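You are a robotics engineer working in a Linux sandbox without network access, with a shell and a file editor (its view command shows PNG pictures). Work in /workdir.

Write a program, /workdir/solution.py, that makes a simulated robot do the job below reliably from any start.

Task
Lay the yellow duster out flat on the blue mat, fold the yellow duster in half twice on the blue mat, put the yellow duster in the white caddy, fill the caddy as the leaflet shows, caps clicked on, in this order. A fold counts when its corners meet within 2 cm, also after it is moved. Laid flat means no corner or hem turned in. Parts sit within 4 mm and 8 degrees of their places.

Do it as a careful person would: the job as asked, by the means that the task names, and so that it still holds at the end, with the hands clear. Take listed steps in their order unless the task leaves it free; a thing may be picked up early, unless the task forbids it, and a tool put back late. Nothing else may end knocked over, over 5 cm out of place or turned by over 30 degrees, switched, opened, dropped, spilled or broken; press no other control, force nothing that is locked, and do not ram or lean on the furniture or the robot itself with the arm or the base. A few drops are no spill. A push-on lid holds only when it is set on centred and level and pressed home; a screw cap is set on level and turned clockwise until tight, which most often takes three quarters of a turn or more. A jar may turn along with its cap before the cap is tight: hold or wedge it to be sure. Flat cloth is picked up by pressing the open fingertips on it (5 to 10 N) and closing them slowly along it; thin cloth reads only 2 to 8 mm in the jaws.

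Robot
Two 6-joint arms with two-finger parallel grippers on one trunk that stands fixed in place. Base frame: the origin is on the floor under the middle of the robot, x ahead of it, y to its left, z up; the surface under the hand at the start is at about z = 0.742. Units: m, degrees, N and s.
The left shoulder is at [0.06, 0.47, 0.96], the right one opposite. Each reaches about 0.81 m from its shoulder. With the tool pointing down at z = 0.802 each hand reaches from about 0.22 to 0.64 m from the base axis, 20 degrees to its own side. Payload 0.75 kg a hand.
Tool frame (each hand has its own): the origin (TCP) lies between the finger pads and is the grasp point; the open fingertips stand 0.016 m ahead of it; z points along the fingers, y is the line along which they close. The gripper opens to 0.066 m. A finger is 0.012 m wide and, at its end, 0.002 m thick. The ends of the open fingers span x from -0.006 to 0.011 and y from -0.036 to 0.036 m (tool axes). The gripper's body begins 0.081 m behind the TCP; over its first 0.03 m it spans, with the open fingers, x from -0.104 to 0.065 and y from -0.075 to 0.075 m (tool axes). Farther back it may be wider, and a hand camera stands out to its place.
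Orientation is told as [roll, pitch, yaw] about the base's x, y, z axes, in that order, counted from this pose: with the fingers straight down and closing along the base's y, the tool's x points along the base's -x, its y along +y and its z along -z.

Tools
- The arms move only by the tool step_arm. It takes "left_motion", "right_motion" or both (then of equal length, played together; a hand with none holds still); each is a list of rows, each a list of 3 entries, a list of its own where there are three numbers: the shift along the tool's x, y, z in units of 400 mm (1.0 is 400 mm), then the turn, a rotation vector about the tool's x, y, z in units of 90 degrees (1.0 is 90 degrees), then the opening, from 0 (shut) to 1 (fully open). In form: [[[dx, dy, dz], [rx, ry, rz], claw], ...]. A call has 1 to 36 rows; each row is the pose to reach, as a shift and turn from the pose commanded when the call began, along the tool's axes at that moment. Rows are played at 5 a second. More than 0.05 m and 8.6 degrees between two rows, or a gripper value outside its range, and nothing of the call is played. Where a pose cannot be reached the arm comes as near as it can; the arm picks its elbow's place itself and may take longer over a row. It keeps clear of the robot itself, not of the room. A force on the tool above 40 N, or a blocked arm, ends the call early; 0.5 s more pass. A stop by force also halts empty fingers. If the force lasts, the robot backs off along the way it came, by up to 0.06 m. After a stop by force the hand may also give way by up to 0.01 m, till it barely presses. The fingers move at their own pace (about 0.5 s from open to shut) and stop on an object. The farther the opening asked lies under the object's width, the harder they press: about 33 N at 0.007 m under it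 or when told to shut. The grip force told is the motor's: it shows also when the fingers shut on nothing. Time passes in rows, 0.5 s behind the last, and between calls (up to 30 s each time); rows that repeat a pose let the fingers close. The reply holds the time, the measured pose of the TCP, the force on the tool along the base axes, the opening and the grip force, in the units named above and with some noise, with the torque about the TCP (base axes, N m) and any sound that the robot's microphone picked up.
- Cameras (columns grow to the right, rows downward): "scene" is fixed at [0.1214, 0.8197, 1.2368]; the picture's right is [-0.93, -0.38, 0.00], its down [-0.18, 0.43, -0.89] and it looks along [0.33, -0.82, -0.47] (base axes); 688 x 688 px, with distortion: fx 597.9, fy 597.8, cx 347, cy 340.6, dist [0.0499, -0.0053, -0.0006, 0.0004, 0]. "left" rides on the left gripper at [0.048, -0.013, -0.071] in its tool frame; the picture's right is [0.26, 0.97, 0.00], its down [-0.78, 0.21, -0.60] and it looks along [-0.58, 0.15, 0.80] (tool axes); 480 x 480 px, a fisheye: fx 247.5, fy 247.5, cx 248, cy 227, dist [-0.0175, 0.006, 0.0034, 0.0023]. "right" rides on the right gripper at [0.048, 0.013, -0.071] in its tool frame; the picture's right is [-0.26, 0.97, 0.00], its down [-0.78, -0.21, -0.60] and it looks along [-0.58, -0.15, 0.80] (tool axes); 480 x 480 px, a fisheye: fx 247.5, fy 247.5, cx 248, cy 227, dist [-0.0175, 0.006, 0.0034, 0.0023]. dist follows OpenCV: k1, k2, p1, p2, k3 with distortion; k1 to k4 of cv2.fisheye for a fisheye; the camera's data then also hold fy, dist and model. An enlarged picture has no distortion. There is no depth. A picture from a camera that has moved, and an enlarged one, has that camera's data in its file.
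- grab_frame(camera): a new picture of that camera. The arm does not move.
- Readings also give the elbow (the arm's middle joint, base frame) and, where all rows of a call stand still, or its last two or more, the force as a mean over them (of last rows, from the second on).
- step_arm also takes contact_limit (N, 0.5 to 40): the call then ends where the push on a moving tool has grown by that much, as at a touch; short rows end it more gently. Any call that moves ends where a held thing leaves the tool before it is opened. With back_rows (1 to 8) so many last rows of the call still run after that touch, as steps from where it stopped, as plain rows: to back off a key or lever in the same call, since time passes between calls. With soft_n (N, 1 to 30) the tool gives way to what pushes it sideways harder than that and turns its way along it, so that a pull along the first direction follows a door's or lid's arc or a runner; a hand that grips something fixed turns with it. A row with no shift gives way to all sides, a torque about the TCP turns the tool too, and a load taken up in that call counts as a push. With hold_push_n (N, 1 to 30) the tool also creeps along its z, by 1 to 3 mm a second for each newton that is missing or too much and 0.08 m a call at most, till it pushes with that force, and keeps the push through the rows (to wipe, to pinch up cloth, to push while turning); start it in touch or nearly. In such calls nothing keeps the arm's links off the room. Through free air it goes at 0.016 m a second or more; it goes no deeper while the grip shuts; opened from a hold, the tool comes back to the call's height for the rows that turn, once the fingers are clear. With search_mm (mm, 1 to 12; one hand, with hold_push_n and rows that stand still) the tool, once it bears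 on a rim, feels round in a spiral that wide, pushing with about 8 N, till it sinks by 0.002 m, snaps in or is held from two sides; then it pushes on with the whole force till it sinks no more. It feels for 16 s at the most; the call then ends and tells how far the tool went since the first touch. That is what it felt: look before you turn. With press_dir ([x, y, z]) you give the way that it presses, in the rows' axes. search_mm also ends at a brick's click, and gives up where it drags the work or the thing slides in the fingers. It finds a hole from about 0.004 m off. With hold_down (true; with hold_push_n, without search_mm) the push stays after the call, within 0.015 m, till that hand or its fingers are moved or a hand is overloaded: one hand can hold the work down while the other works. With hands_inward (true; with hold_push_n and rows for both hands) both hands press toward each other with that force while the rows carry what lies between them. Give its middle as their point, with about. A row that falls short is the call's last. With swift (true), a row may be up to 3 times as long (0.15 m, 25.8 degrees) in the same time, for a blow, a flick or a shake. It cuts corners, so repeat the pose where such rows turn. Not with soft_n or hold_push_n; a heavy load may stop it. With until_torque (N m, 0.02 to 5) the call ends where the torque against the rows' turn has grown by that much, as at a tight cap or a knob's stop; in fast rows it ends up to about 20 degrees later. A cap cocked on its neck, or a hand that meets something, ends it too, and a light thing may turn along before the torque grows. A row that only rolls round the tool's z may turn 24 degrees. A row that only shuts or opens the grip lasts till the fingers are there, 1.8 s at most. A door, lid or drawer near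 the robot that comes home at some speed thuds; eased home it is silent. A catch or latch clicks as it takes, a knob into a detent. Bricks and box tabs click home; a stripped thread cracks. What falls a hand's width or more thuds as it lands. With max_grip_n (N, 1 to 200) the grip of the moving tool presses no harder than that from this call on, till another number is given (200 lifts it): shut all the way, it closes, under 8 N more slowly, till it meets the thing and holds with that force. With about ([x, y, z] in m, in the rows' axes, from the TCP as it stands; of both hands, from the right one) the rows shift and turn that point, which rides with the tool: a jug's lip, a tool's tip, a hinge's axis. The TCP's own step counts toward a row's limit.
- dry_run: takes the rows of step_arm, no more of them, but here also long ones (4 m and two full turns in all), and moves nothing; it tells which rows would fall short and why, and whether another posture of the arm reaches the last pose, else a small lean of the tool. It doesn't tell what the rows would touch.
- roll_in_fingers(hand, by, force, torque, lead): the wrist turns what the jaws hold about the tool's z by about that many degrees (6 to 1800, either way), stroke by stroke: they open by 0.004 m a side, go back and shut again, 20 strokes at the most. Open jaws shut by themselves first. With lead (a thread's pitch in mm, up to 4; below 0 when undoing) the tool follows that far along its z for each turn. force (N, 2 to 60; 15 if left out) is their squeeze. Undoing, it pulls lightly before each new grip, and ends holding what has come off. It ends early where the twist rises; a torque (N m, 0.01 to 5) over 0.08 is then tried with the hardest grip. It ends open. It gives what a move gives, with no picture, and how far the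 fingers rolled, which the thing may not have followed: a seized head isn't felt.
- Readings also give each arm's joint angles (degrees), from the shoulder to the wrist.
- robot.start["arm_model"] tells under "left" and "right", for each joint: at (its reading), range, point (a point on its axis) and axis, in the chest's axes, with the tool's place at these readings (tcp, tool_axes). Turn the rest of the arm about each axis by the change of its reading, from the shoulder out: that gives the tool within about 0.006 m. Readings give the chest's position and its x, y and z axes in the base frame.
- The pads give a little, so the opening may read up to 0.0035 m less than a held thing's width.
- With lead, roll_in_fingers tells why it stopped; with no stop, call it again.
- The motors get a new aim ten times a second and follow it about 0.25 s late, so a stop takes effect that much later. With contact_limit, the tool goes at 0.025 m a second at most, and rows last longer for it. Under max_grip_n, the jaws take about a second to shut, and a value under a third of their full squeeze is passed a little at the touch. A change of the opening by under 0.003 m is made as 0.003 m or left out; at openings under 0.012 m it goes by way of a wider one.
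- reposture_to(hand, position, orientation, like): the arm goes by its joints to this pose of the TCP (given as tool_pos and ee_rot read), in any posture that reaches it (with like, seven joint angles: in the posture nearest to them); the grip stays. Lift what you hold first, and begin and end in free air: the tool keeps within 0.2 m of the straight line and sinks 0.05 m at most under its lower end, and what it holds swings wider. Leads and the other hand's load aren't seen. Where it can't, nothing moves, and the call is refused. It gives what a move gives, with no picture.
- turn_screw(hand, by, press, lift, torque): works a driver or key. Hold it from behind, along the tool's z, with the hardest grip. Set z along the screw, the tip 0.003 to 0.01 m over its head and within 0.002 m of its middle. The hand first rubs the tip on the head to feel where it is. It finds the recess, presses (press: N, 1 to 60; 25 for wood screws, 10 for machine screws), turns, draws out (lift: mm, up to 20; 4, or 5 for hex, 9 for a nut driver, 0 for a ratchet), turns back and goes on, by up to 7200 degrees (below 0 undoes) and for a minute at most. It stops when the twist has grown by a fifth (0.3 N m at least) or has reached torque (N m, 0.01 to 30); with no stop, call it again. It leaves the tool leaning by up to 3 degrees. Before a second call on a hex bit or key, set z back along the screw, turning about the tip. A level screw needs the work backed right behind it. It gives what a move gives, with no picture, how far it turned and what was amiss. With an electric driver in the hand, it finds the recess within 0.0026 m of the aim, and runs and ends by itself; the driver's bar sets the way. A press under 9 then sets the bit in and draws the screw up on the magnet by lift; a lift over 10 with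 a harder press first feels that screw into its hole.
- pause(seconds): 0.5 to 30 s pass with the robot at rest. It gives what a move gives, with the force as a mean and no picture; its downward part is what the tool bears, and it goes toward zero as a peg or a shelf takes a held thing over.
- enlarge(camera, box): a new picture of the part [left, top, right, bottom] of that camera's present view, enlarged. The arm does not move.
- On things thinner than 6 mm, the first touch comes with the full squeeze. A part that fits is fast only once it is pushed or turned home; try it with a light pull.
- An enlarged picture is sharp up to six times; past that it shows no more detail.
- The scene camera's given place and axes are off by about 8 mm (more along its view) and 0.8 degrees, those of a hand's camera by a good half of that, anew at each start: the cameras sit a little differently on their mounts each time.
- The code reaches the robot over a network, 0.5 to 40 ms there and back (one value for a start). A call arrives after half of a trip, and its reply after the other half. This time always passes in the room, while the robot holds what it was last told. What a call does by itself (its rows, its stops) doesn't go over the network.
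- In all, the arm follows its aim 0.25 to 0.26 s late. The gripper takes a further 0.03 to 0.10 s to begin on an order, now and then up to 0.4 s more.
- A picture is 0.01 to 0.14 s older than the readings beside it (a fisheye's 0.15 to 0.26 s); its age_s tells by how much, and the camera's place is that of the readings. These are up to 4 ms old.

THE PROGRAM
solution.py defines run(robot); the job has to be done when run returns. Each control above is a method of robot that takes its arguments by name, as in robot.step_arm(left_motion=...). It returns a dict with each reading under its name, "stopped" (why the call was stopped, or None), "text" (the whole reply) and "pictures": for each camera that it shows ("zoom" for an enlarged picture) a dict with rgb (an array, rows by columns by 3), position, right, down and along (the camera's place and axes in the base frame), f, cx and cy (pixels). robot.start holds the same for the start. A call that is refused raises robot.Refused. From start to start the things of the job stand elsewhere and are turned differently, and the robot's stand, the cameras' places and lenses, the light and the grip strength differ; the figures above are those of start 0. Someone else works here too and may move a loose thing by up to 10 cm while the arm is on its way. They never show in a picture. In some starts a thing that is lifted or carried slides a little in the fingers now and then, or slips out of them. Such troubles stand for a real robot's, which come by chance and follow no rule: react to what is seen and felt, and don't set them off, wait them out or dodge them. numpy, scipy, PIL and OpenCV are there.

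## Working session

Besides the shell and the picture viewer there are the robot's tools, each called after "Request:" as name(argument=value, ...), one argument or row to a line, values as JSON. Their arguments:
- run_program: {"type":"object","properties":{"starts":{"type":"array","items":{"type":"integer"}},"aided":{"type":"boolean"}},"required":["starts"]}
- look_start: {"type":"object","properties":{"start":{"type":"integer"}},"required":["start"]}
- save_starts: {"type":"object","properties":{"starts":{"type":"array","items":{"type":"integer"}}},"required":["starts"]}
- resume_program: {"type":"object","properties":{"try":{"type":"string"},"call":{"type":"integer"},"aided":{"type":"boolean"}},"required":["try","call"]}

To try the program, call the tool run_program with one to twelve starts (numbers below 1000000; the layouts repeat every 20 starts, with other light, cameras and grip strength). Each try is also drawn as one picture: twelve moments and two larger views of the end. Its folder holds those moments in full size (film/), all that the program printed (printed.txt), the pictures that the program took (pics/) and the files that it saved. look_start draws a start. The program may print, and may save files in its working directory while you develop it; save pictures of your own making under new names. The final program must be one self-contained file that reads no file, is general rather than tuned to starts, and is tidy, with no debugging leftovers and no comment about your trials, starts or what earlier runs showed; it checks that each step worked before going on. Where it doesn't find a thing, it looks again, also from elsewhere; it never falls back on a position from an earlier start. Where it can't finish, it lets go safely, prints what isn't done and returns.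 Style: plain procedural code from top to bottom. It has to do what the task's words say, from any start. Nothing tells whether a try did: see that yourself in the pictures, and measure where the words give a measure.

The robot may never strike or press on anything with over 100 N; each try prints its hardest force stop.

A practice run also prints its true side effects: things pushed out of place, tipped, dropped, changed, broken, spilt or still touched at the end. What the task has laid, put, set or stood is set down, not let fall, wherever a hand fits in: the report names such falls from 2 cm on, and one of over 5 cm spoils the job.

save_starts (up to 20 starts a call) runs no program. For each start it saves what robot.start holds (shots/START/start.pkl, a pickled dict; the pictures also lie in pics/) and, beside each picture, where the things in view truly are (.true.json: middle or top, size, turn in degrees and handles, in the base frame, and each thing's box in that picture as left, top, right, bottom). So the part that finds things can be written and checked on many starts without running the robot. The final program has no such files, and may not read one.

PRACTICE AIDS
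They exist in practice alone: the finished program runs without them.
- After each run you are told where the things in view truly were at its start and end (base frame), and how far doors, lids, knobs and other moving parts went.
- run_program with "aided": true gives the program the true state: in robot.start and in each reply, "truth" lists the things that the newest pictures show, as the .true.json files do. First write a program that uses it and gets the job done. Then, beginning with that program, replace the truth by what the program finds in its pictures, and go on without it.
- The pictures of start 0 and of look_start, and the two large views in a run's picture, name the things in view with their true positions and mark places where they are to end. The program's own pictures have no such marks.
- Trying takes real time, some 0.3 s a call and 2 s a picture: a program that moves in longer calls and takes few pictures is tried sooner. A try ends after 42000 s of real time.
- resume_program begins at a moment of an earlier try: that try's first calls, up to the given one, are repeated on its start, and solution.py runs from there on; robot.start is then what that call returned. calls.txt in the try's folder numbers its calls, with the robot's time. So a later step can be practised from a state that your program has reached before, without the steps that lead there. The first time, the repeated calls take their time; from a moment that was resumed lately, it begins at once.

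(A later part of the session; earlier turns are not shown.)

View /workdir/start0/pics/000_scene.png

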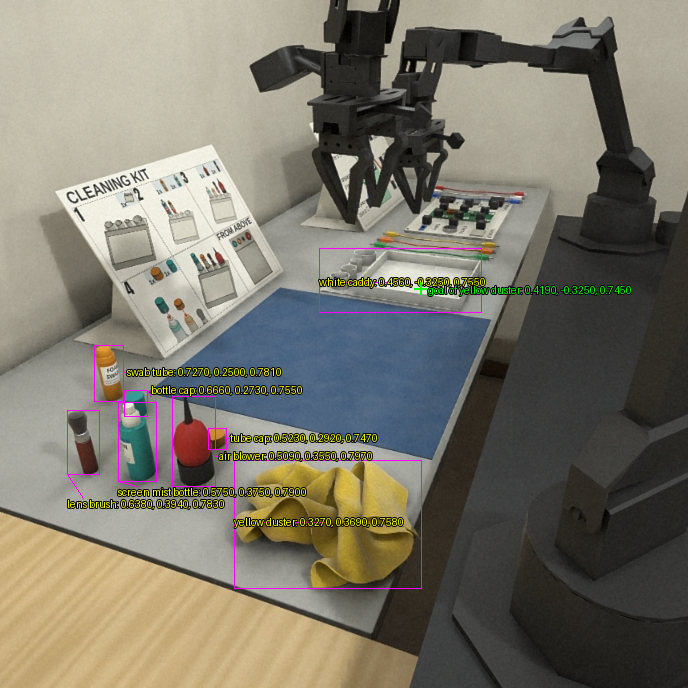

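```bash
cd /workdir; ls; wc -l src/*.py dev/*.py; cat build.py; cat src/a_head.py src/b_kin.py
```

```text
build.py
dev
mont.py
pics
runs
shots
snaps.py
solution.py
src
start0
v
    30 src/a_head.py
   146 src/b_kin.py
   198 src/c_motion.py
   132 src/d_camera.py
   149 src/e_calib.py
    70 src/f_clear.py
   126 src/g_clothsee.py
   231 src/h_clothdo.py
    41 src/i_unfold.py
   103 src/j_fold.py
    18 dev/an1.py
     7 dev/an10.py
    20 dev/an11.py
    34 dev/an2.py
    22 dev/an3.py
    19 dev/an4.py
    71 dev/an5.py
    71 dev/an6.py
    11 dev/an7.py
    17 dev/an8.py
    16 dev/an9.py
    60 dev/cam0.py
    98 dev/devtools.py
    36 dev/e2.py
    29 dev/e3.py
    21 dev/e4.py
    50 dev/e5.py
    52 dev/e6.py
    13 dev/e7.py
    42 dev/kin0.py
    75 dev/lib0.py
    11 dev/m1.py
     6 dev/m2.py
     9 dev/m3.py
    18 dev/m4.py
    37 dev/mock.py
     9 dev/pm.py
  1324 dev/sol.py
    11 dev/t1.py
    24 dev/t2.py
    13 dev/t3.py
    26 dev/t4.py
    33 dev/t5.py
    15 dev/t6.py
    15 dev/t7.py
    10 dev/t8.py
     8 dev/t9.py
  3577 total
import sys, glob
# build.py [experiment.py]: concatenates src/*.py (+ devtools + experiment) into solution.py
code=''.join(open(f).read() for f in sorted(glob.glob('/workdir/src/*.py')))
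lib=code+open('/workdir/dev/devtools.py').read()
open('/workdir/dev/sol.py','w').write(lib)
if len(sys.argv)>1: code=lib+'\n'+open(sys.argv[1]).read()+'\ndef run(robot):\n    dev_run(robot, body)\n'
else:
    import re
    code=re.sub(r'(?m)^.*#DBG\n','',code).rstrip()+'\n'
compile(code,'solution.py','exec')
open('/workdir/solution.py','w').write(code)
"""Lay out and fold the duster, put it in the caddy, then stand the cleaning kit in the caddy's wells.

Lengths are in metres and angles in degrees unless a name says otherwise. All poses are true poses in
the base frame: the motion layer makes up for joint offsets, sag and friction.
"""
import cv2
import numpy as np
from scipy import ndimage
from scipy.optimize import least_squares
from scipy.spatial.transform import Rotation

HANDS = ("left", "right")
SIDE = {"left": 1, "right": -1}
OTHER = {"left": "right", "right": "left"}
UP = np.array([0.0, 0.0, 1.0])

MAT_Z = 0.742
TABLE_Z = 0.740
MAT_HALF = np.array([0.218, 0.213])

JAW = 0.066
TIP = np.array([0.0025, 0.0, 0.016])     # middle of the fingertips, tool frame

S = {}                                   # everything that is learnt while the program runs


class GiveUp(Exception):
    """A step cannot be finished."""


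# ---------------------------------------------------------------- geometry and kinematics

DOWN = np.diag([-1.0, 1.0, -1.0])
FLANGE = np.array([[0.0, 0.0, 1.0], [0.0, 1.0, 0.0], [-1.0, 0.0, 0.0]])
ARM_SPAN = 0.592                         # farthest shoulder-to-wrist distance that is used


def rotvec(v):
    return cv2.Rodrigues(np.asarray(v, float))[0]


def rotlog(R):
    return Rotation.from_matrix(R).as_rotvec()


def turn_z(deg):
    return rotvec([0, 0, np.radians(deg)])


def unit(v):
    v = np.asarray(v, float)
    return v / (np.linalg.norm(v, axis=-1, keepdims=True) + 1e-12)


def norm(v):
    return np.linalg.norm(v, axis=-1)


def wrap(deg, period=360):
    return (deg + period / 2) % period - period / 2


def angle_of(v):
    return np.degrees(np.arctan2(v[1], v[0]))


def direction(deg):
    return np.array([np.cos(np.radians(deg)), np.sin(np.radians(deg))])


def at_height(xy, z):
    return np.array([xy[0], xy[1], z])


def facing(heading, tilt=0.0, twist=0.0):
    """Tool axes with the fingers leaning by tilt toward heading; without twist they close level, across it."""
    return turn_z(heading) @ rotvec([0, -np.radians(tilt), 0]) @ turn_z(twist) @ DOWN


def bearing(hand, p):
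    return angle_of(np.asarray(p)[:2] - S["shoulder"][hand][:2])


def forward(hand, q):
    """TCP, tool axes and the joints' axes and points for six joint angles (radians)."""
    s = -SIDE[hand]
    shoulder = S["shoulder"][hand]
    R1 = rotvec([0, 0, s * q[0]])
    R2 = R1 @ rotvec([0, q[1], 0])
    R3 = R2 @ rotvec([0, q[2] - np.pi / 2, 0])
    R5 = R3 @ rotvec([s * q[3], 0, 0]) @ rotvec([0, q[4], 0])
    elbow = shoulder + R2 @ [0.06, 0, 0.3]
    wrist = elbow + 0.3 * R3[:, 0]
    R = R5 @ rotvec([s * q[5], 0, 0]) @ FLANGE
    return wrist + 0.2 * R[:, 2], R, (R1[:, 1], R5[:, 1], elbow, wrist)


def inverse(hand, p, R, near=None):
    """Joint angles (radians) for a tool pose, in the wrist posture nearest to near."""
    s = -SIDE[hand]
    w = p - 0.2 * R[:, 2] - S["shoulder"][hand]
    yaw, out, d = np.arctan2(w[1], w[0]), np.hypot(w[0], w[1]), norm(w)
    upper, lower, crank = np.hypot(0.06, 0.3), 0.3, np.arctan2(0.06, 0.3)
    at_shoulder = np.arccos(np.clip((upper ** 2 + d ** 2 - lower ** 2) / (2 * upper * d), -1, 1))
    at_elbow = np.arccos(np.clip((upper ** 2 + lower ** 2 - d ** 2) / (2 * upper * lower), -1, 1))
    q2, q3 = np.arctan2(out, w[2]) - at_shoulder - crank, np.pi - at_elbow + crank
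    M = (rotvec([0, 0, yaw]) @ rotvec([0, q2 + q3 - np.pi / 2, 0])).T @ R @ FLANGE.T
    roll, pitch = np.arctan2(M[1, 0], -M[2, 0]), np.arccos(np.clip(M[0, 0], -1, 1))
    twist = np.arctan2(M[0, 1], M[0, 2])
    both = wrap(np.array([[s * yaw, q2, q3, s * roll, pitch, s * twist],
                          [s * yaw, q2, q3, s * roll + np.pi, -pitch, s * twist + np.pi]]), 2 * np.pi)
    return both[np.argmin(np.abs(both[:, 3] - (0 if near is None else near[3])))]


def reachable(hand, p, R, margin=0.0):
    d = norm(p - 0.2 * R[:, 2] - S["shoulder"][hand])
    q = np.degrees(inverse(hand, p, R))
    return (0.16 < d < ARM_SPAN - margin and q[1] - np.degrees(S["offset"][hand][1]) < 69 - 200 * margin
            and 8 < q[4] < 120 and abs(q[5]) < 165 and abs(q[3]) < 80)


def least_tilt(hand, points, heading, most=45, margin=0.012, least=0):
    """The smallest lean toward heading with which the hand reaches all the points, or None."""
    for tilt in np.arange(least, most + 0.1, 2.5):
        if all(reachable(hand, p, facing(heading, tilt), margin) for p in points):
            return tilt
    return None


def give(hand, p, R):
    """How far the tool gives to a push from below (metres a newton)."""
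    hinge, wrist_hinge, elbow, wrist = forward(hand, inverse(hand, p, R))[2]
    levers = [np.cross(axis, p - point)[2] for axis, point in ((hinge, S["shoulder"][hand]), (hinge, elbow), (wrist_hinge, wrist))]
    return np.radians([0.14, 0.165, 0.5]) @ np.square(levers) + 0.0001


def sag(hand, q):
    """How far gravity pulls each joint off its command (radians)."""
    p, R, (hinge, wrist_hinge, elbow, wrist) = forward(hand, q)
    shoulder = S["shoulder"][hand]
    loads = [(7.8, (shoulder + elbow) / 2), (6.9, (elbow + wrist) / 2), (8.8, wrist + 0.07 * R[:, 2] - 0.01 * R[:, 0])]

    def torque(axis, point, first):
        return sum(w * (axis[1] * (c - point)[0] - axis[0] * (c - point)[1]) for w, c in loads[first:])

    return np.radians([0, 0.14 * torque(hinge, shoulder, 0), 0.165 * torque(hinge, elbow, 1), 0,
                       0.5 * torque(wrist_hinge, wrist, 2), 0])


def hand_balls(p, R, opening):
    """Balls (x, y, z, radius) that fill out a hand."""
    half = opening / 2
    local = np.array([[0.002, half + 0.003, 0.008, 0.009], [0.002, half + 0.009, -0.012, 0.014], [0.0, half + 0.016, -0.036, 0.021],
                      [0.0, half + 0.018, -0.064, 0.024], [0.0, 0.05, -0.10, 0.032]])
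    local = np.vstack([local, local * [1, -1, 1, 1],
                       [[0.05, 0, -0.082, 0.026], [0, 0, -0.105, 0.04], [0, 0, -0.15, 0.04], [0, 0, -0.2, 0.04],
                        [-0.05, 0, -0.135, 0.025], [-0.088, 0, -0.122, 0.036]]])
    return np.c_[p + local[:, :3] @ R.T, local[:, 3]]


def arm_balls(hand, p, R, opening):
    elbow, wrist = forward(hand, inverse(hand, p, R))[2][2:]
    return np.vstack([hand_balls(p, R, opening), np.c_[np.linspace(elbow, wrist, 7), np.full(7, 0.04)]])


def gap(balls, others):
    """The least distance between two sets of balls."""
    if not len(others):
        return 1.0
    return (norm(balls[:, None, :3] - others[None, :, :3]) - balls[:, None, 3] - others[None, :, 3]).min()


def arms_gap(left, right):
    return gap(arm_balls("left", *left), arm_balls("right", *right))
```

```bash
cd /workdir; cat src/c_motion.py src/d_camera.py
```

```text
# ---------------------------------------------------------------- motion

FRICTION = np.radians([0.27, 0.63, 0.5, 0.15, 0.14, 0.36])      # how far a moving joint trails its command


def begin(robot):
    start = robot.start
    chest = np.array(start["chest position"])
    S.clear()
    S.update(robot=robot, shoulder={}, offset={}, mount={}, mount_read={}, command={}, aim={}, lead={}, trim={},
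             joints={}, lens=start["pictures"], gain={}, scene_fix=np.zeros(6), parts={}, adrift=set())
    for hand in HANDS:
        S["shoulder"][hand] = np.round(chest, 2) + [0.06, 0.47 * SIDE[hand], 0]
        S["offset"][hand] = np.zeros(6)
        S["lead"][hand] = np.zeros(6)
        S["trim"][hand] = np.zeros(6)
    take_readings(start)
    for hand in HANDS:
        p, R = read_pose(hand)
        picture = start["pictures"][hand]
        S["mount_read"][hand] = (R.T @ (picture["position"] - p), R.T @ camera_axes(picture))
        S["mount"][hand] = np.zeros(6)
        S["aim"][hand] = (p, R, min(start[hand + "_grip_width"], JAW))
        lose_track(hand)


def read_pose(hand):
    reply = S["reply"]
    R = Rotation.from_euler("xyz", reply[hand + "_ee_rot"], degrees=True).as_matrix() @ DOWN
    return np.array(reply[hand + "_tool_pos"]), R


def take_readings(reply):
    S["reply"] = reply
    for hand in HANDS:
        told = np.radians(np.delete(reply[hand + "_joint angles"], 2))
        S["joints"][hand] = inverse(hand, *read_pose(hand), told)


def pose(hand):
    """Where the TCP truly is, and its axes."""
    return forward(hand, S["joints"][hand] + S["offset"][hand])[:2]


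def width(hand):
    return S["reply"][hand + "_grip_width"]


def tcp_for(tips, R):
    """The TCP that puts the middle of the fingertips at tips."""
    return np.asarray(tips, float) - R @ TIP


def command_for(hand, q):
    """The pose to command so that the motors come to the angles q."""
    return forward(hand, q - sag(hand, q) + FRICTION * S["lead"][hand] + S["trim"][hand])[:2]


def lose_track(hand, opening=None):
    """After a move that the robot ended or steered by itself, go on from where the hand is."""
    S["aim"][hand] = (*pose(hand), S["aim"][hand][2] if opening is None else opening)
    S["lead"][hand] = np.zeros(6)
    S["trim"][hand] = np.zeros(6)
    S["command"][hand] = command_for(hand, S["joints"][hand])
    S["adrift"].add(hand)


def find_track(hand):
    """In free air, command a pose outright, so that the commanded pose is known again."""
    p, R = command_for(hand, S["joints"][hand])
    try:
        reply = S["robot"].reposture_to(hand=hand, position=p.tolist(), like=S["reply"][hand + "_joint angles"],
                                        orientation=Rotation.from_matrix(R @ DOWN).as_euler("xyz", degrees=True).tolist())
    except S["robot"].Refused:
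        return
    take_readings(reply)
    S["command"][hand] = (p, R)
    S["adrift"].discard(hand)


def send(rows, **options):
    """Play commanded poses (position, axes, opening), as many for each hand. Returns why it stopped, or None."""
    count = len(next(iter(rows.values())))
    size = int(np.ceil(count / np.ceil(count / 36)))
    for first in range(0, count, size):
        motions = {}
        for hand, poses in rows.items():
            p0, R0 = S["command"][hand]
            motions[hand + "_motion"] = [
                [(R0.T @ (p - p0) / 0.4).tolist(), (rotlog(R0.T @ R) / (np.pi / 2)).tolist(),
                 float(np.clip(opening / JAW, 0, 1))] for p, R, opening in poses[first:first + size]]
        reply = S["robot"].step_arm(**motions, **options)
        take_readings(reply)
        for hand, poses in rows.items():
            S["command"][hand] = poses[first:first + size][-1][:2]
            if reply["stopped"] or "hold_push_n" in options or "soft_n" in options or hand + " hand out of reach" in reply["text"]:
                lose_track(hand, poses[first:first + size][-1][2])
        if reply["stopped"]:
            return reply["stopped"]
    return None


def follow(paths, hold=0, **options):
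    """Move through true poses, one a row, and then rest for hold rows."""
    rows = {}
    for hand, path in paths.items():
        before = inverse(hand, *S["aim"][hand][:2], S["joints"][hand])
        last = S["command"][hand]
        rows[hand] = []
        for p, R, opening in path:
            q = inverse(hand, p, R, before)
            S["lead"][hand] = np.clip(S["lead"][hand] + (q - before) / np.radians(0.12), -1, 1)
            S["trim"][hand] = S["trim"][hand] * np.exp(-np.abs(q - before).max() / np.radians(25))
            rows[hand].append((*command_for(hand, q - S["offset"][hand]), opening))
            before = q
        S["aim"][hand] = path[-1]
    rows = split_long_rows(rows, 3 if options.get("swift") else 1)
    return send({hand: r + [r[-1]] * hold for hand, r in rows.items()}, **options)


def blend(a, b, t):
    return a[0] + (b[0] - a[0]) * t, a[1] @ rotvec(rotlog(a[1].T @ b[1]) * t), a[2] + (b[2] - a[2]) * t


def stride(a, b, step, turn):
    return max(norm(b[0] - a[0]) / step, np.degrees(norm(rotlog(a[1].T @ b[1]))) / turn)


def split_long_rows(rows, scale):
    last = {hand: (*S["command"][hand], r[0][2]) for hand, r in rows.items()}
    out = {hand: [] for hand in rows}
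    for i in range(len(next(iter(rows.values())))):
        parts = int(max(stride(last[h], rows[h][i], 0.0495 * scale, 8.5 * scale) for h in rows)) + 1
        for hand in rows:
            out[hand] += [blend(last[hand], rows[hand][i], k / parts) for k in range(1, parts + 1)]
            last[hand] = rows[hand][i]
    return out


def move(goals, step=0.042, turn=7.2, hold=0, **options):
    """Move hands along straight lines through waypoints (position, axes, opening); None keeps a value."""
    ways = {}
    for hand, points in goals.items():
        ways[hand] = [S["aim"][hand]]
        for point in points if isinstance(points, list) else [points]:
            point = tuple(point) + (None,) * (3 - len(point))
            ways[hand].append(tuple(old if new is None else new for old, new in zip(ways[hand][-1], point)))
    legs = max(len(way) for way in ways.values()) - 1
    for way in ways.values():
        way += [way[-1]] * (legs + 1 - len(way))
    lengths = [max(max(stride(w[i], w[i + 1], step, turn), abs(w[i + 1][2] - w[i][2]) / 0.03, 1e-3)
                   for w in ways.values()) for i in range(legs)]
    ends = np.cumsum([0] + lengths)
    count = int(np.ceil(ends[-1] + (1.0 if ends[-1] > 1 else 0)))
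    pace = np.minimum(1, np.minimum(np.arange(count) + 0.7, (count - np.arange(count) - 0.5) / 1.3))
    marks = np.interp(np.cumsum(pace) / pace.sum() * ends[-1], ends, np.arange(legs + 1))
    paths = {hand: [blend(way[min(int(m), legs - 1)], way[min(int(m), legs - 1) + 1], m - min(int(m), legs - 1))
                    for m in marks] for hand, way in ways.items()}
    return follow(paths, hold, **options)


def set_jaws(openings, rows=1, hold=0, **options):
    """Open or shut the fingers over so many rows while the arms hold their commands."""
    poses = {}
    for hand, opening in openings.items():
        p, R, before = S["aim"][hand]
        poses[hand] = [(*S["command"][hand], o) for o in list(np.linspace(before, opening, rows + 1)[1:]) + [opening] * hold]
        S["aim"][hand] = (p, R, opening)
    return send(poses, **options)


def miss(hand):
    """From where the TCP is to where it should be."""
    return S["aim"][hand][0] - pose(hand)[0]


def settle(hands, tolerance=0.001, tries=3):
    """Take out what sag and friction have left of the error, in free air."""
    for _ in range(tries):
        rows = {}
        for hand in hands:
            p, R, opening = S["aim"][hand]
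            if norm(miss(hand)) < tolerance and norm(rotlog(R.T @ pose(hand)[1])) < np.radians(0.7):
                continue
            q = inverse(hand, p, R, S["joints"][hand]) - S["offset"][hand]
            error = np.clip(q - S["joints"][hand], -0.04, 0.04)
            for j in np.flatnonzero(np.abs(error) > np.radians(0.05)):
                if error[j] * S["lead"][hand][j] > 0:
                    S["trim"][hand][j] += error[j]
                else:
                    S["trim"][hand][j] += 0.5 * error[j]
                    S["lead"][hand][j] = 0.7 * np.sign(error[j])
            rows[hand] = [(*command_for(hand, q), opening)]
        if not rows:
            return
        send(split_long_rows(rows, 1))


# ---------------------------------------------------------------- cameras


def camera_axes(picture):
    u, _, v = np.linalg.svd(np.array([picture["right"], picture["down"], picture["along"]]).T)
    return u @ v


def place_view(view):
    """Give a view the true place and axes of its camera."""
    name = view["camera"]
    if name == "scene":
        view["p"] = view["position"] + S["scene_fix"][:3]
        view["R"] = rotvec(S["scene_fix"][3:]) @ camera_axes(view)
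    else:
        view["tool"] = forward(name, view["q"] + S["offset"][name])[:2]
        p, R = mount_pose(name, S["mount"][name])
        view["p"], view["R"] = view["tool"][0] + view["tool"][1] @ p, view["tool"][1] @ R
    return view


def mount_pose(hand, fix):
    p, R = S["mount_read"][hand]
    return p + fix[:3], rotvec(fix[3:]) @ R


def look(camera, around=None):
    """A new picture with its camera's true pose; with points given, the part that shows them, enlarged."""
    robot = S["robot"]
    if around is None:
        reply = robot.grab_frame(camera=camera)
    else:
        whole = place_view(dict(S["lens"][camera], camera=camera, q=S["joints"].get(camera)))
        size = whole["rgb"].shape[0]
        pixels = np.clip(project(whole, around), 0, size)
        side = np.clip(np.ptp(pixels, axis=0).max(), size / 6, size)
        corner = np.clip((pixels.min(0) + pixels.max(0) - side) / 2, 0, size - side)
        reply = robot.enlarge(camera=camera, box=[int(b) for b in np.r_[corner, corner + side]])
    view = dict(reply["pictures"][camera if around is None else "zoom"], camera=camera)
    if camera != "scene":
        p, R = S["mount_read"][camera]
        tool_axes = camera_axes(view) @ R.T
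        view["q"] = inverse(camera, view["position"] - tool_axes @ p, tool_axes, S["joints"][camera])
    return place_view(view)


def camera_rays(view, pixels):
    """Unit rays in the camera's own axes."""
    d = (np.asarray(pixels, float).reshape(-1, 2) - [view["cx"], view["cy"]]) / [view["f"], view.get("fy", view["f"])]
    if view.get("model") == "fisheye":
        k, r = view["dist"], np.maximum(norm(d), 1e-9)
        t = r
        for _ in range(8):
            t = r / (1 + t ** 2 * (k[0] + t ** 2 * (k[1] + t ** 2 * (k[2] + t ** 2 * k[3]))))
        return np.c_[d * (np.sin(t) / r)[:, None], np.cos(t)]
    if "dist" in view and len(d):
        d = cv2.undistortPoints(d[:, None], np.eye(3), np.asarray(view["dist"], float))[:, 0]
    return unit(np.c_[d, np.ones(len(d))])


def camera_pixels(view, X):
    """Pixels of points given in the camera's own axes."""
    if view.get("model") == "fisheye":
        k, r = view["dist"], np.maximum(np.hypot(X[..., 0], X[..., 1]), 1e-9)
        t = np.minimum(np.arctan2(r, X[..., 2]), 1.5)
        s = t * (1 + t ** 2 * (k[0] + t ** 2 * (k[1] + t ** 2 * (k[2] + t ** 2 * k[3])))) / r
        x, y = X[..., 0] * s, X[..., 1] * s
    else:
        depth = np.maximum(X[..., 2], 1e-3)
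        x, y = np.clip(X[..., 0] / depth, -2, 2), np.clip(X[..., 1] / depth, -2, 2)
        if "dist" in view:
            k, r2 = view["dist"], x * x + y * y
            s = 1 + r2 * (k[0] + r2 * (k[1] + r2 * k[4]))
            x, y = x * s + 2 * k[2] * x * y + k[3] * (r2 + 2 * x * x), y * s + k[2] * (r2 + 2 * y * y) + 2 * k[3] * x * y
    return np.stack([x * view["f"] + view["cx"], y * view.get("fy", view["f"]) + view["cy"]], -1)


def project(view, points):
    return camera_pixels(view, (np.asarray(points, float) - view["p"]) @ view["R"])


def rays(view, pixels):
    return camera_rays(view, pixels) @ view["R"].T


def on_plane(view, pixels, z):
    d = rays(view, pixels)
    return view["p"] + d * ((z - view["p"][2]) / np.minimum(d[:, 2], -1e-3))[:, None]


def sample(image, pixels, outside=0):
    """Values of an image at an (n, m, 2) array of pixels."""
    pixels = pixels.astype(np.float32)
    return cv2.remap(image, pixels[..., 0], pixels[..., 1], cv2.INTER_LINEAR, borderValue=(outside,) * 3)


def hsv(view):
    """Hue in degrees, saturation from 0 to 1 and value, with the table white-balanced to grey 160."""
    if "hsv" not in view:
        rgb = cv2.GaussianBlur(view["rgb"].astype(np.float32), (0, 0), 0.8) * np.float32(S["gain"].get(view["camera"], 1))
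        view["hsv"] = cv2.split(cv2.cvtColor(rgb, cv2.COLOR_RGB2HSV))
    return view["hsv"]


def disc(radius):
    return cv2.getStructuringElement(cv2.MORPH_ELLIPSE, (2 * radius + 1, 2 * radius + 1))


def tidy(mask, radius=1):
    return cv2.morphologyEx(mask.astype(np.uint8), cv2.MORPH_OPEN, disc(radius)) > 0


def grow(mask, radius):
    return cv2.dilate(mask.astype(np.uint8), disc(radius)) > 0


def mat_mask(view):
    h, s, v = hsv(view)
    return tidy((h > 196) & (h < 244) & (s > 0.27) & (v > 45))


def balance_white(views):
    """Take each camera's colour cast from the grey table round the mat."""
    greys = {}
    for view in views:
        mat, (h, s, v) = mat_mask(view), hsv(view)
        if mat.sum() > 1000:
            ring = grow(mat, 8) & ~grow(mat, 3) & (s < 0.25) & (v > np.median(v[mat]))
            greys.setdefault(view["camera"], []).append(view["rgb"][ring])
    for camera, pixels in greys.items():
        if len(np.vstack(pixels)) > 200:
            S["gain"][camera] = 160 / np.median(np.vstack(pixels), axis=0)
```

```bash
cd /workdir; cat src/e_calib.py src/f_clear.py
```

```text
# ---------------------------------------------------------------- calibration on the mat's edges and the fingers

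FINGER_EDGES = np.array([[[7.53, 2.14, 16.08], [11.29, 23.25, -14.0]],      # outline of a finger, from its pad (mm)
                         [[7.53, 1.21, 16.08], [-3.01, 1.21, 16.08]],
                         [[-3.01, 1.21, 16.08], [-17.84, 5.47, -24.0]]]) / 1000

# Offset from the mat's middle (outward to the hand's own side), height, heading off the arm's line, tilt, twist.
CALIBRATION_POSES = [(-0.13, 0.14, 1.05, 0, 5, 0), (-0.05, 0.16, 0.98, -15, 15, -50), (-0.06, 0.13, 0.91, 15, 25, -10),
                     (-0.14, 0.13, 0.92, 0, 0, 45), (-0.12, 0.20, 1.02, -20, 20, 85), (-0.16, 0.15, 1.06, 20, -12, 20),
                     (-0.10, 0.13, 0.95, 10, 35, 30)]


def mat_border(view):
    """Sub-pixel points of the mat's outline: those against the table, and those against something dark."""
    mask = mat_mask(view)
    outlines = [c[:, 0] for c in cv2.findContours(mask.astype(np.uint8), cv2.RETR_EXTERNAL, cv2.CHAIN_APPROX_NONE)[0] if cv2.contourArea(c) > 600]
    if not outlines:
        return np.zeros((0, 2)), np.zeros((0, 2))
    points = np.vstack(outlines)[::2]
    gy, gx = np.gradient(cv2.GaussianBlur(mask.astype(np.float32), (0, 0), 2.5))
    outward = -unit(np.c_[gx[points[:, 1], points[:, 0]], gy[points[:, 1], points[:, 0]]])
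    steps = np.arange(-4, 4.6, 0.5)
    profile = sample(view["rgb"].astype(np.float32), points[:, None] + outward[:, None] * steps[:, None])
    inner, outer = profile[:, :2].mean(1), profile[:, -2:].mean(1)
    found = []
    for channel, keep in ((0, (outer[:, 0] > inner[:, 0] + 35) & (np.ptp(outer, axis=1) < 0.25 * outer.max(1))),
                          (2, outer[:, 2] < 0.6 * inner[:, 2])):
        share = np.clip((profile[keep, :, channel] - inner[keep, channel, None]) / (outer - inner)[keep, channel, None], 0, 1)
        found.append(points[keep] + outward[keep] * (steps[-1] + 0.25 - share.sum(1) * 0.5)[:, None])
    return found


def mat_corners(mat, inset=0.0):
    signs = np.array([[-1, -1], [1, -1], [1, 1], [-1, 1]])
    return np.c_[mat[:2] + (signs * (MAT_HALF - inset)) @ turn_z(mat[2])[:2, :2].T, np.full(4, MAT_Z)]


def off_segments(directions, starts, ends):
    """Signed angle from each ray to the nearest of some segments, all as seen from the origin."""
    a, b = unit(starts), unit(ends)
    n = unit(np.cross(a, b))
    across = directions @ n.T
    beyond = np.maximum(0, np.maximum(-directions @ np.cross(n, a).T, directions @ np.cross(n, b).T))
    gap = np.hypot(across, beyond)
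    pick = np.arange(len(gap)), gap.argmin(1)
    return gap[pick] * np.sign(across[pick])


def off_mat(view, mat):
    corners = mat_corners(mat) - view["p"]
    return off_segments(view["border"] @ view["R"].T, corners, np.roll(corners, -1, 0)) * 250


def finger_edges(opening):
    edges = FINGER_EDGES + [0, opening / 2, 0]
    return np.concatenate([edges, edges * [1, -1, 1]])


def off_fingers(hand, directions):
    p, R = mount_pose(hand, S["mount"][hand])
    edges = finger_edges(JAW) - p
    return off_segments(directions @ R.T, edges[:, 0], edges[:, 1]) * 250


def thin_out(points, most):
    return points[::int(np.ceil(max(len(points), 1) / most))]


def find_mat(views):
    """The mat's middle and turn, roughly, from cameras that are not calibrated yet."""
    blue = np.vstack([on_plane(v, thin_out(np.argwhere(mat_mask(v))[:, ::-1], 3000), MAT_Z) for v in views])
    blue = blue[(blue[:, 0] > 0.15) & (blue[:, 0] < 0.95) & (np.abs(blue[:, 1]) < 0.5)]
    if len(blue) < 300:
        return None
    return np.r_[np.percentile(blue[:, :2], [2, 98], axis=0).mean(0), 0.0]


def fit_calibration(views):
    """Fit joint offsets, camera mounts and the mat's place. Returns the share of the mat's edge points that fit."""
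    fingers = {hand: [np.zeros((0, 3))] for hand in HANDS}
    for view in views:
        table_side, dark_side = mat_border(view)
        view["border"] = camera_rays(view, thin_out(table_side, 90))
        if view["camera"] in HANDS:
            seen = camera_rays(view, dark_side)
            p, R = S["mount_read"][view["camera"]]
            tips = unit(np.array([[0.003, JAW / 2, 0.016], [0.003, -JAW / 2, 0.016]]) - p) @ R
            fingers[view["camera"]].append(seen[(seen @ tips.T).max(1) > np.cos(0.27)])
    fingers = {hand: thin_out(np.vstack(f), 150) for hand, f in fingers.items()}
    arm_spread = [0.02] * 6 + [0.005] * 3 + [0.006] * 3
    spread = np.array(arm_spread * 2 + [0.007] * 3 + [0.01] * 3 + [0.05, 0.05, 1.0])
    guess = np.r_[np.zeros(30), S["mat"]]

    def apply(x):
        x = guess + x * spread
        for i, hand in enumerate(HANDS):
            S["offset"][hand], S["mount"][hand] = x[12 * i:12 * i + 6], x[12 * i + 6:12 * i + 12]
        S["scene_fix"], S["mat"] = x[24:30], x[30:]
        return np.concatenate([off_mat(place_view(v), S["mat"]) for v in views])

    def errors(x, scale, finger_weight):
        e = np.concatenate([apply(x)] + [finger_weight * off_fingers(h, fingers[h]) for h in HANDS])
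        return np.r_[np.sign(e) * scale * np.sqrt(np.log1p((e / scale) ** 2)), x * max(1.5, scale)]

    x = np.zeros(33)
    for scale, finger_weight in ((12, 0), (3, 0.3), (1.5, 0.7), (1, 1)):
        x = least_squares(errors, x, args=(scale, finger_weight), max_nfev=8, ftol=1e-4).x
    return np.mean(np.abs(apply(x)) < 1.5)


def rest_pose(hand):
    p = np.array([0.33, 0.40 * SIDE[hand], 1.05])
    return p, facing(bearing(hand, p)), JAW


def calibrate():
    """Learn how the arms and the cameras differ from what they report, and where the mat lies."""
    lifted = {h: [(at_height(pose(h)[0], max(pose(h)[0][2], 1.0)), None, JAW)] for h in HANDS}
    middle = np.array([0.5, 0.0, 0.0])
    for hand in HANDS:
        find_track(hand)
    views = []
    for attempt in range(3):
        for i, (dx, dy, z, swing, tilt, twist) in enumerate(CALIBRATION_POSES):
            goals = {}
            for hand in HANDS:
                p = np.array([middle[0] + dx - 0.02 * attempt, middle[1] + SIDE[hand] * dy, z])
                R = facing(bearing(hand, p) + SIDE[hand] * swing, tilt, SIDE[hand] * twist)
                while not reachable(hand, p, R, 0.02):
                    p = p - 0.01 * at_height(direction(bearing(hand, p)), 0)
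                goals[hand] = lifted.pop(hand, []) + [(p, R, JAW)]
            move(goals, hold=1)
            views += [look(hand) for hand in HANDS]
            if i == 0:
                views.append(look("scene"))
                found = find_mat(views)
                middle = middle if found is None else found
        S["mat"] = find_mat(views)
        if S["mat"] is not None and fit_calibration(views) > 0.75:
            for hand in HANDS:
                p, R, opening = S["aim"][hand]
                S["aim"][hand] = (*forward(hand, inverse(hand, p, R) + S["offset"][hand])[:2], opening)
            balance_white(views)
            return
    raise GiveUp("the blue mat was not found")




# ---------------------------------------------------------------- keeping clear

PARTS = {"bottle": (0.016, 0.101), "tube": (0.013, 0.082), "brush": (0.011, 0.086), "blower": (0.022, 0.115),
         "bottle cap": (0.0135, 0.030), "tube cap": (0.0135, 0.015)}      # radius and height


def obstacles(without=()):
    """Balls that fill out the standing parts, the caddy's walls and the edge of the robot's own platform."""
    balls = [[0.13, y, 0.80, 0.045] for y in np.arange(-0.6, 0.61, 0.04)]
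    for name, foot in S["parts"].items():
        if name not in without:
            radius, height = PARTS[name]
            balls += [[foot[0], foot[1], foot[2] + z, radius + 0.002] for z in np.arange(height - 0.6 * radius, 0, -radius)]
    if "caddy" in S and "caddy" not in without:
        rim = caddy_point([[-0.102, 0.102], [0.165, 0.102], [0.165, -0.102], [-0.102, -0.102], [-0.102, 0.102]])
        balls += [[p[0], p[1], 0.759, 0.012] for a, b in zip(rim, rim[1:]) for p in np.linspace(a, b, 16)]
    return np.array(balls)


def caddy_point(local):
    """From the caddy's own plan, whose origin is the middle of the tray, to the base frame."""
    return S["caddy"][:2] + np.asarray(local, float) @ turn_z(S["caddy"][2])[:2, :2].T


def room_gap(goal, without=()):
    return gap(hand_balls(*goal), obstacles(without))


def way_gap(ways):
    """The least gap between the two arms as they follow equally long lists of waypoints from where they are."""
    ways = {hand: [S["aim"][hand]] + ways.get(hand, []) for hand in HANDS}
    legs = max(len(way) for way in ways.values()) - 1
    ways = {hand: way + [way[-1]] * (legs + 1 - len(way)) for hand, way in ways.items()}
    return min(arms_gap(*[blend(ways[hand][i], ways[hand][i + 1], t) for hand in HANDS])
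               for i in range(legs) for t in (0.2, 0.4, 0.6, 0.8, 1.0))


def raised(goal, by):
    return goal[0] + by * UP, goal[1], goal[2]


def pulled_in(hand, p, R, margin=0.01):
    """The nearest point to p, toward the shoulder, that the hand reaches with these axes."""
    for _ in range(60):
        if norm(p - 0.2 * R[:, 2] - S["shoulder"][hand]) < ARM_SPAN - margin:
            break
        p = p - 0.005 * at_height(direction(bearing(hand, p)), 0)
    return p


def travel(goals, hold=0):
    """Take hands to a pose, or a list of them, by way of a height that clears the table's things, and clear of each other."""
    def way(hand, back):
        rest = goals[hand] if isinstance(goals[hand], list) else [goals[hand]]
        points = []
        for p, R, opening in (S["aim"][hand], rest[0]):
            p = at_height(p, max(p[2], 0.89)) - back * at_height(direction(bearing(hand, p)), 0)
            points.append((pulled_in(hand, p, R, 0), R, opening))
        return points + rest

    for hand in S["adrift"] & set(goals):
        move({hand: way(hand, 0)[0]})
        find_track(hand)
    for back in (0.0, 0.06, 0.12, 0.18):
        ways = {hand: way(hand, back) for hand in goals}
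        if way_gap(ways) > 0.012:
            break
    return move(ways, hold=hold)
```

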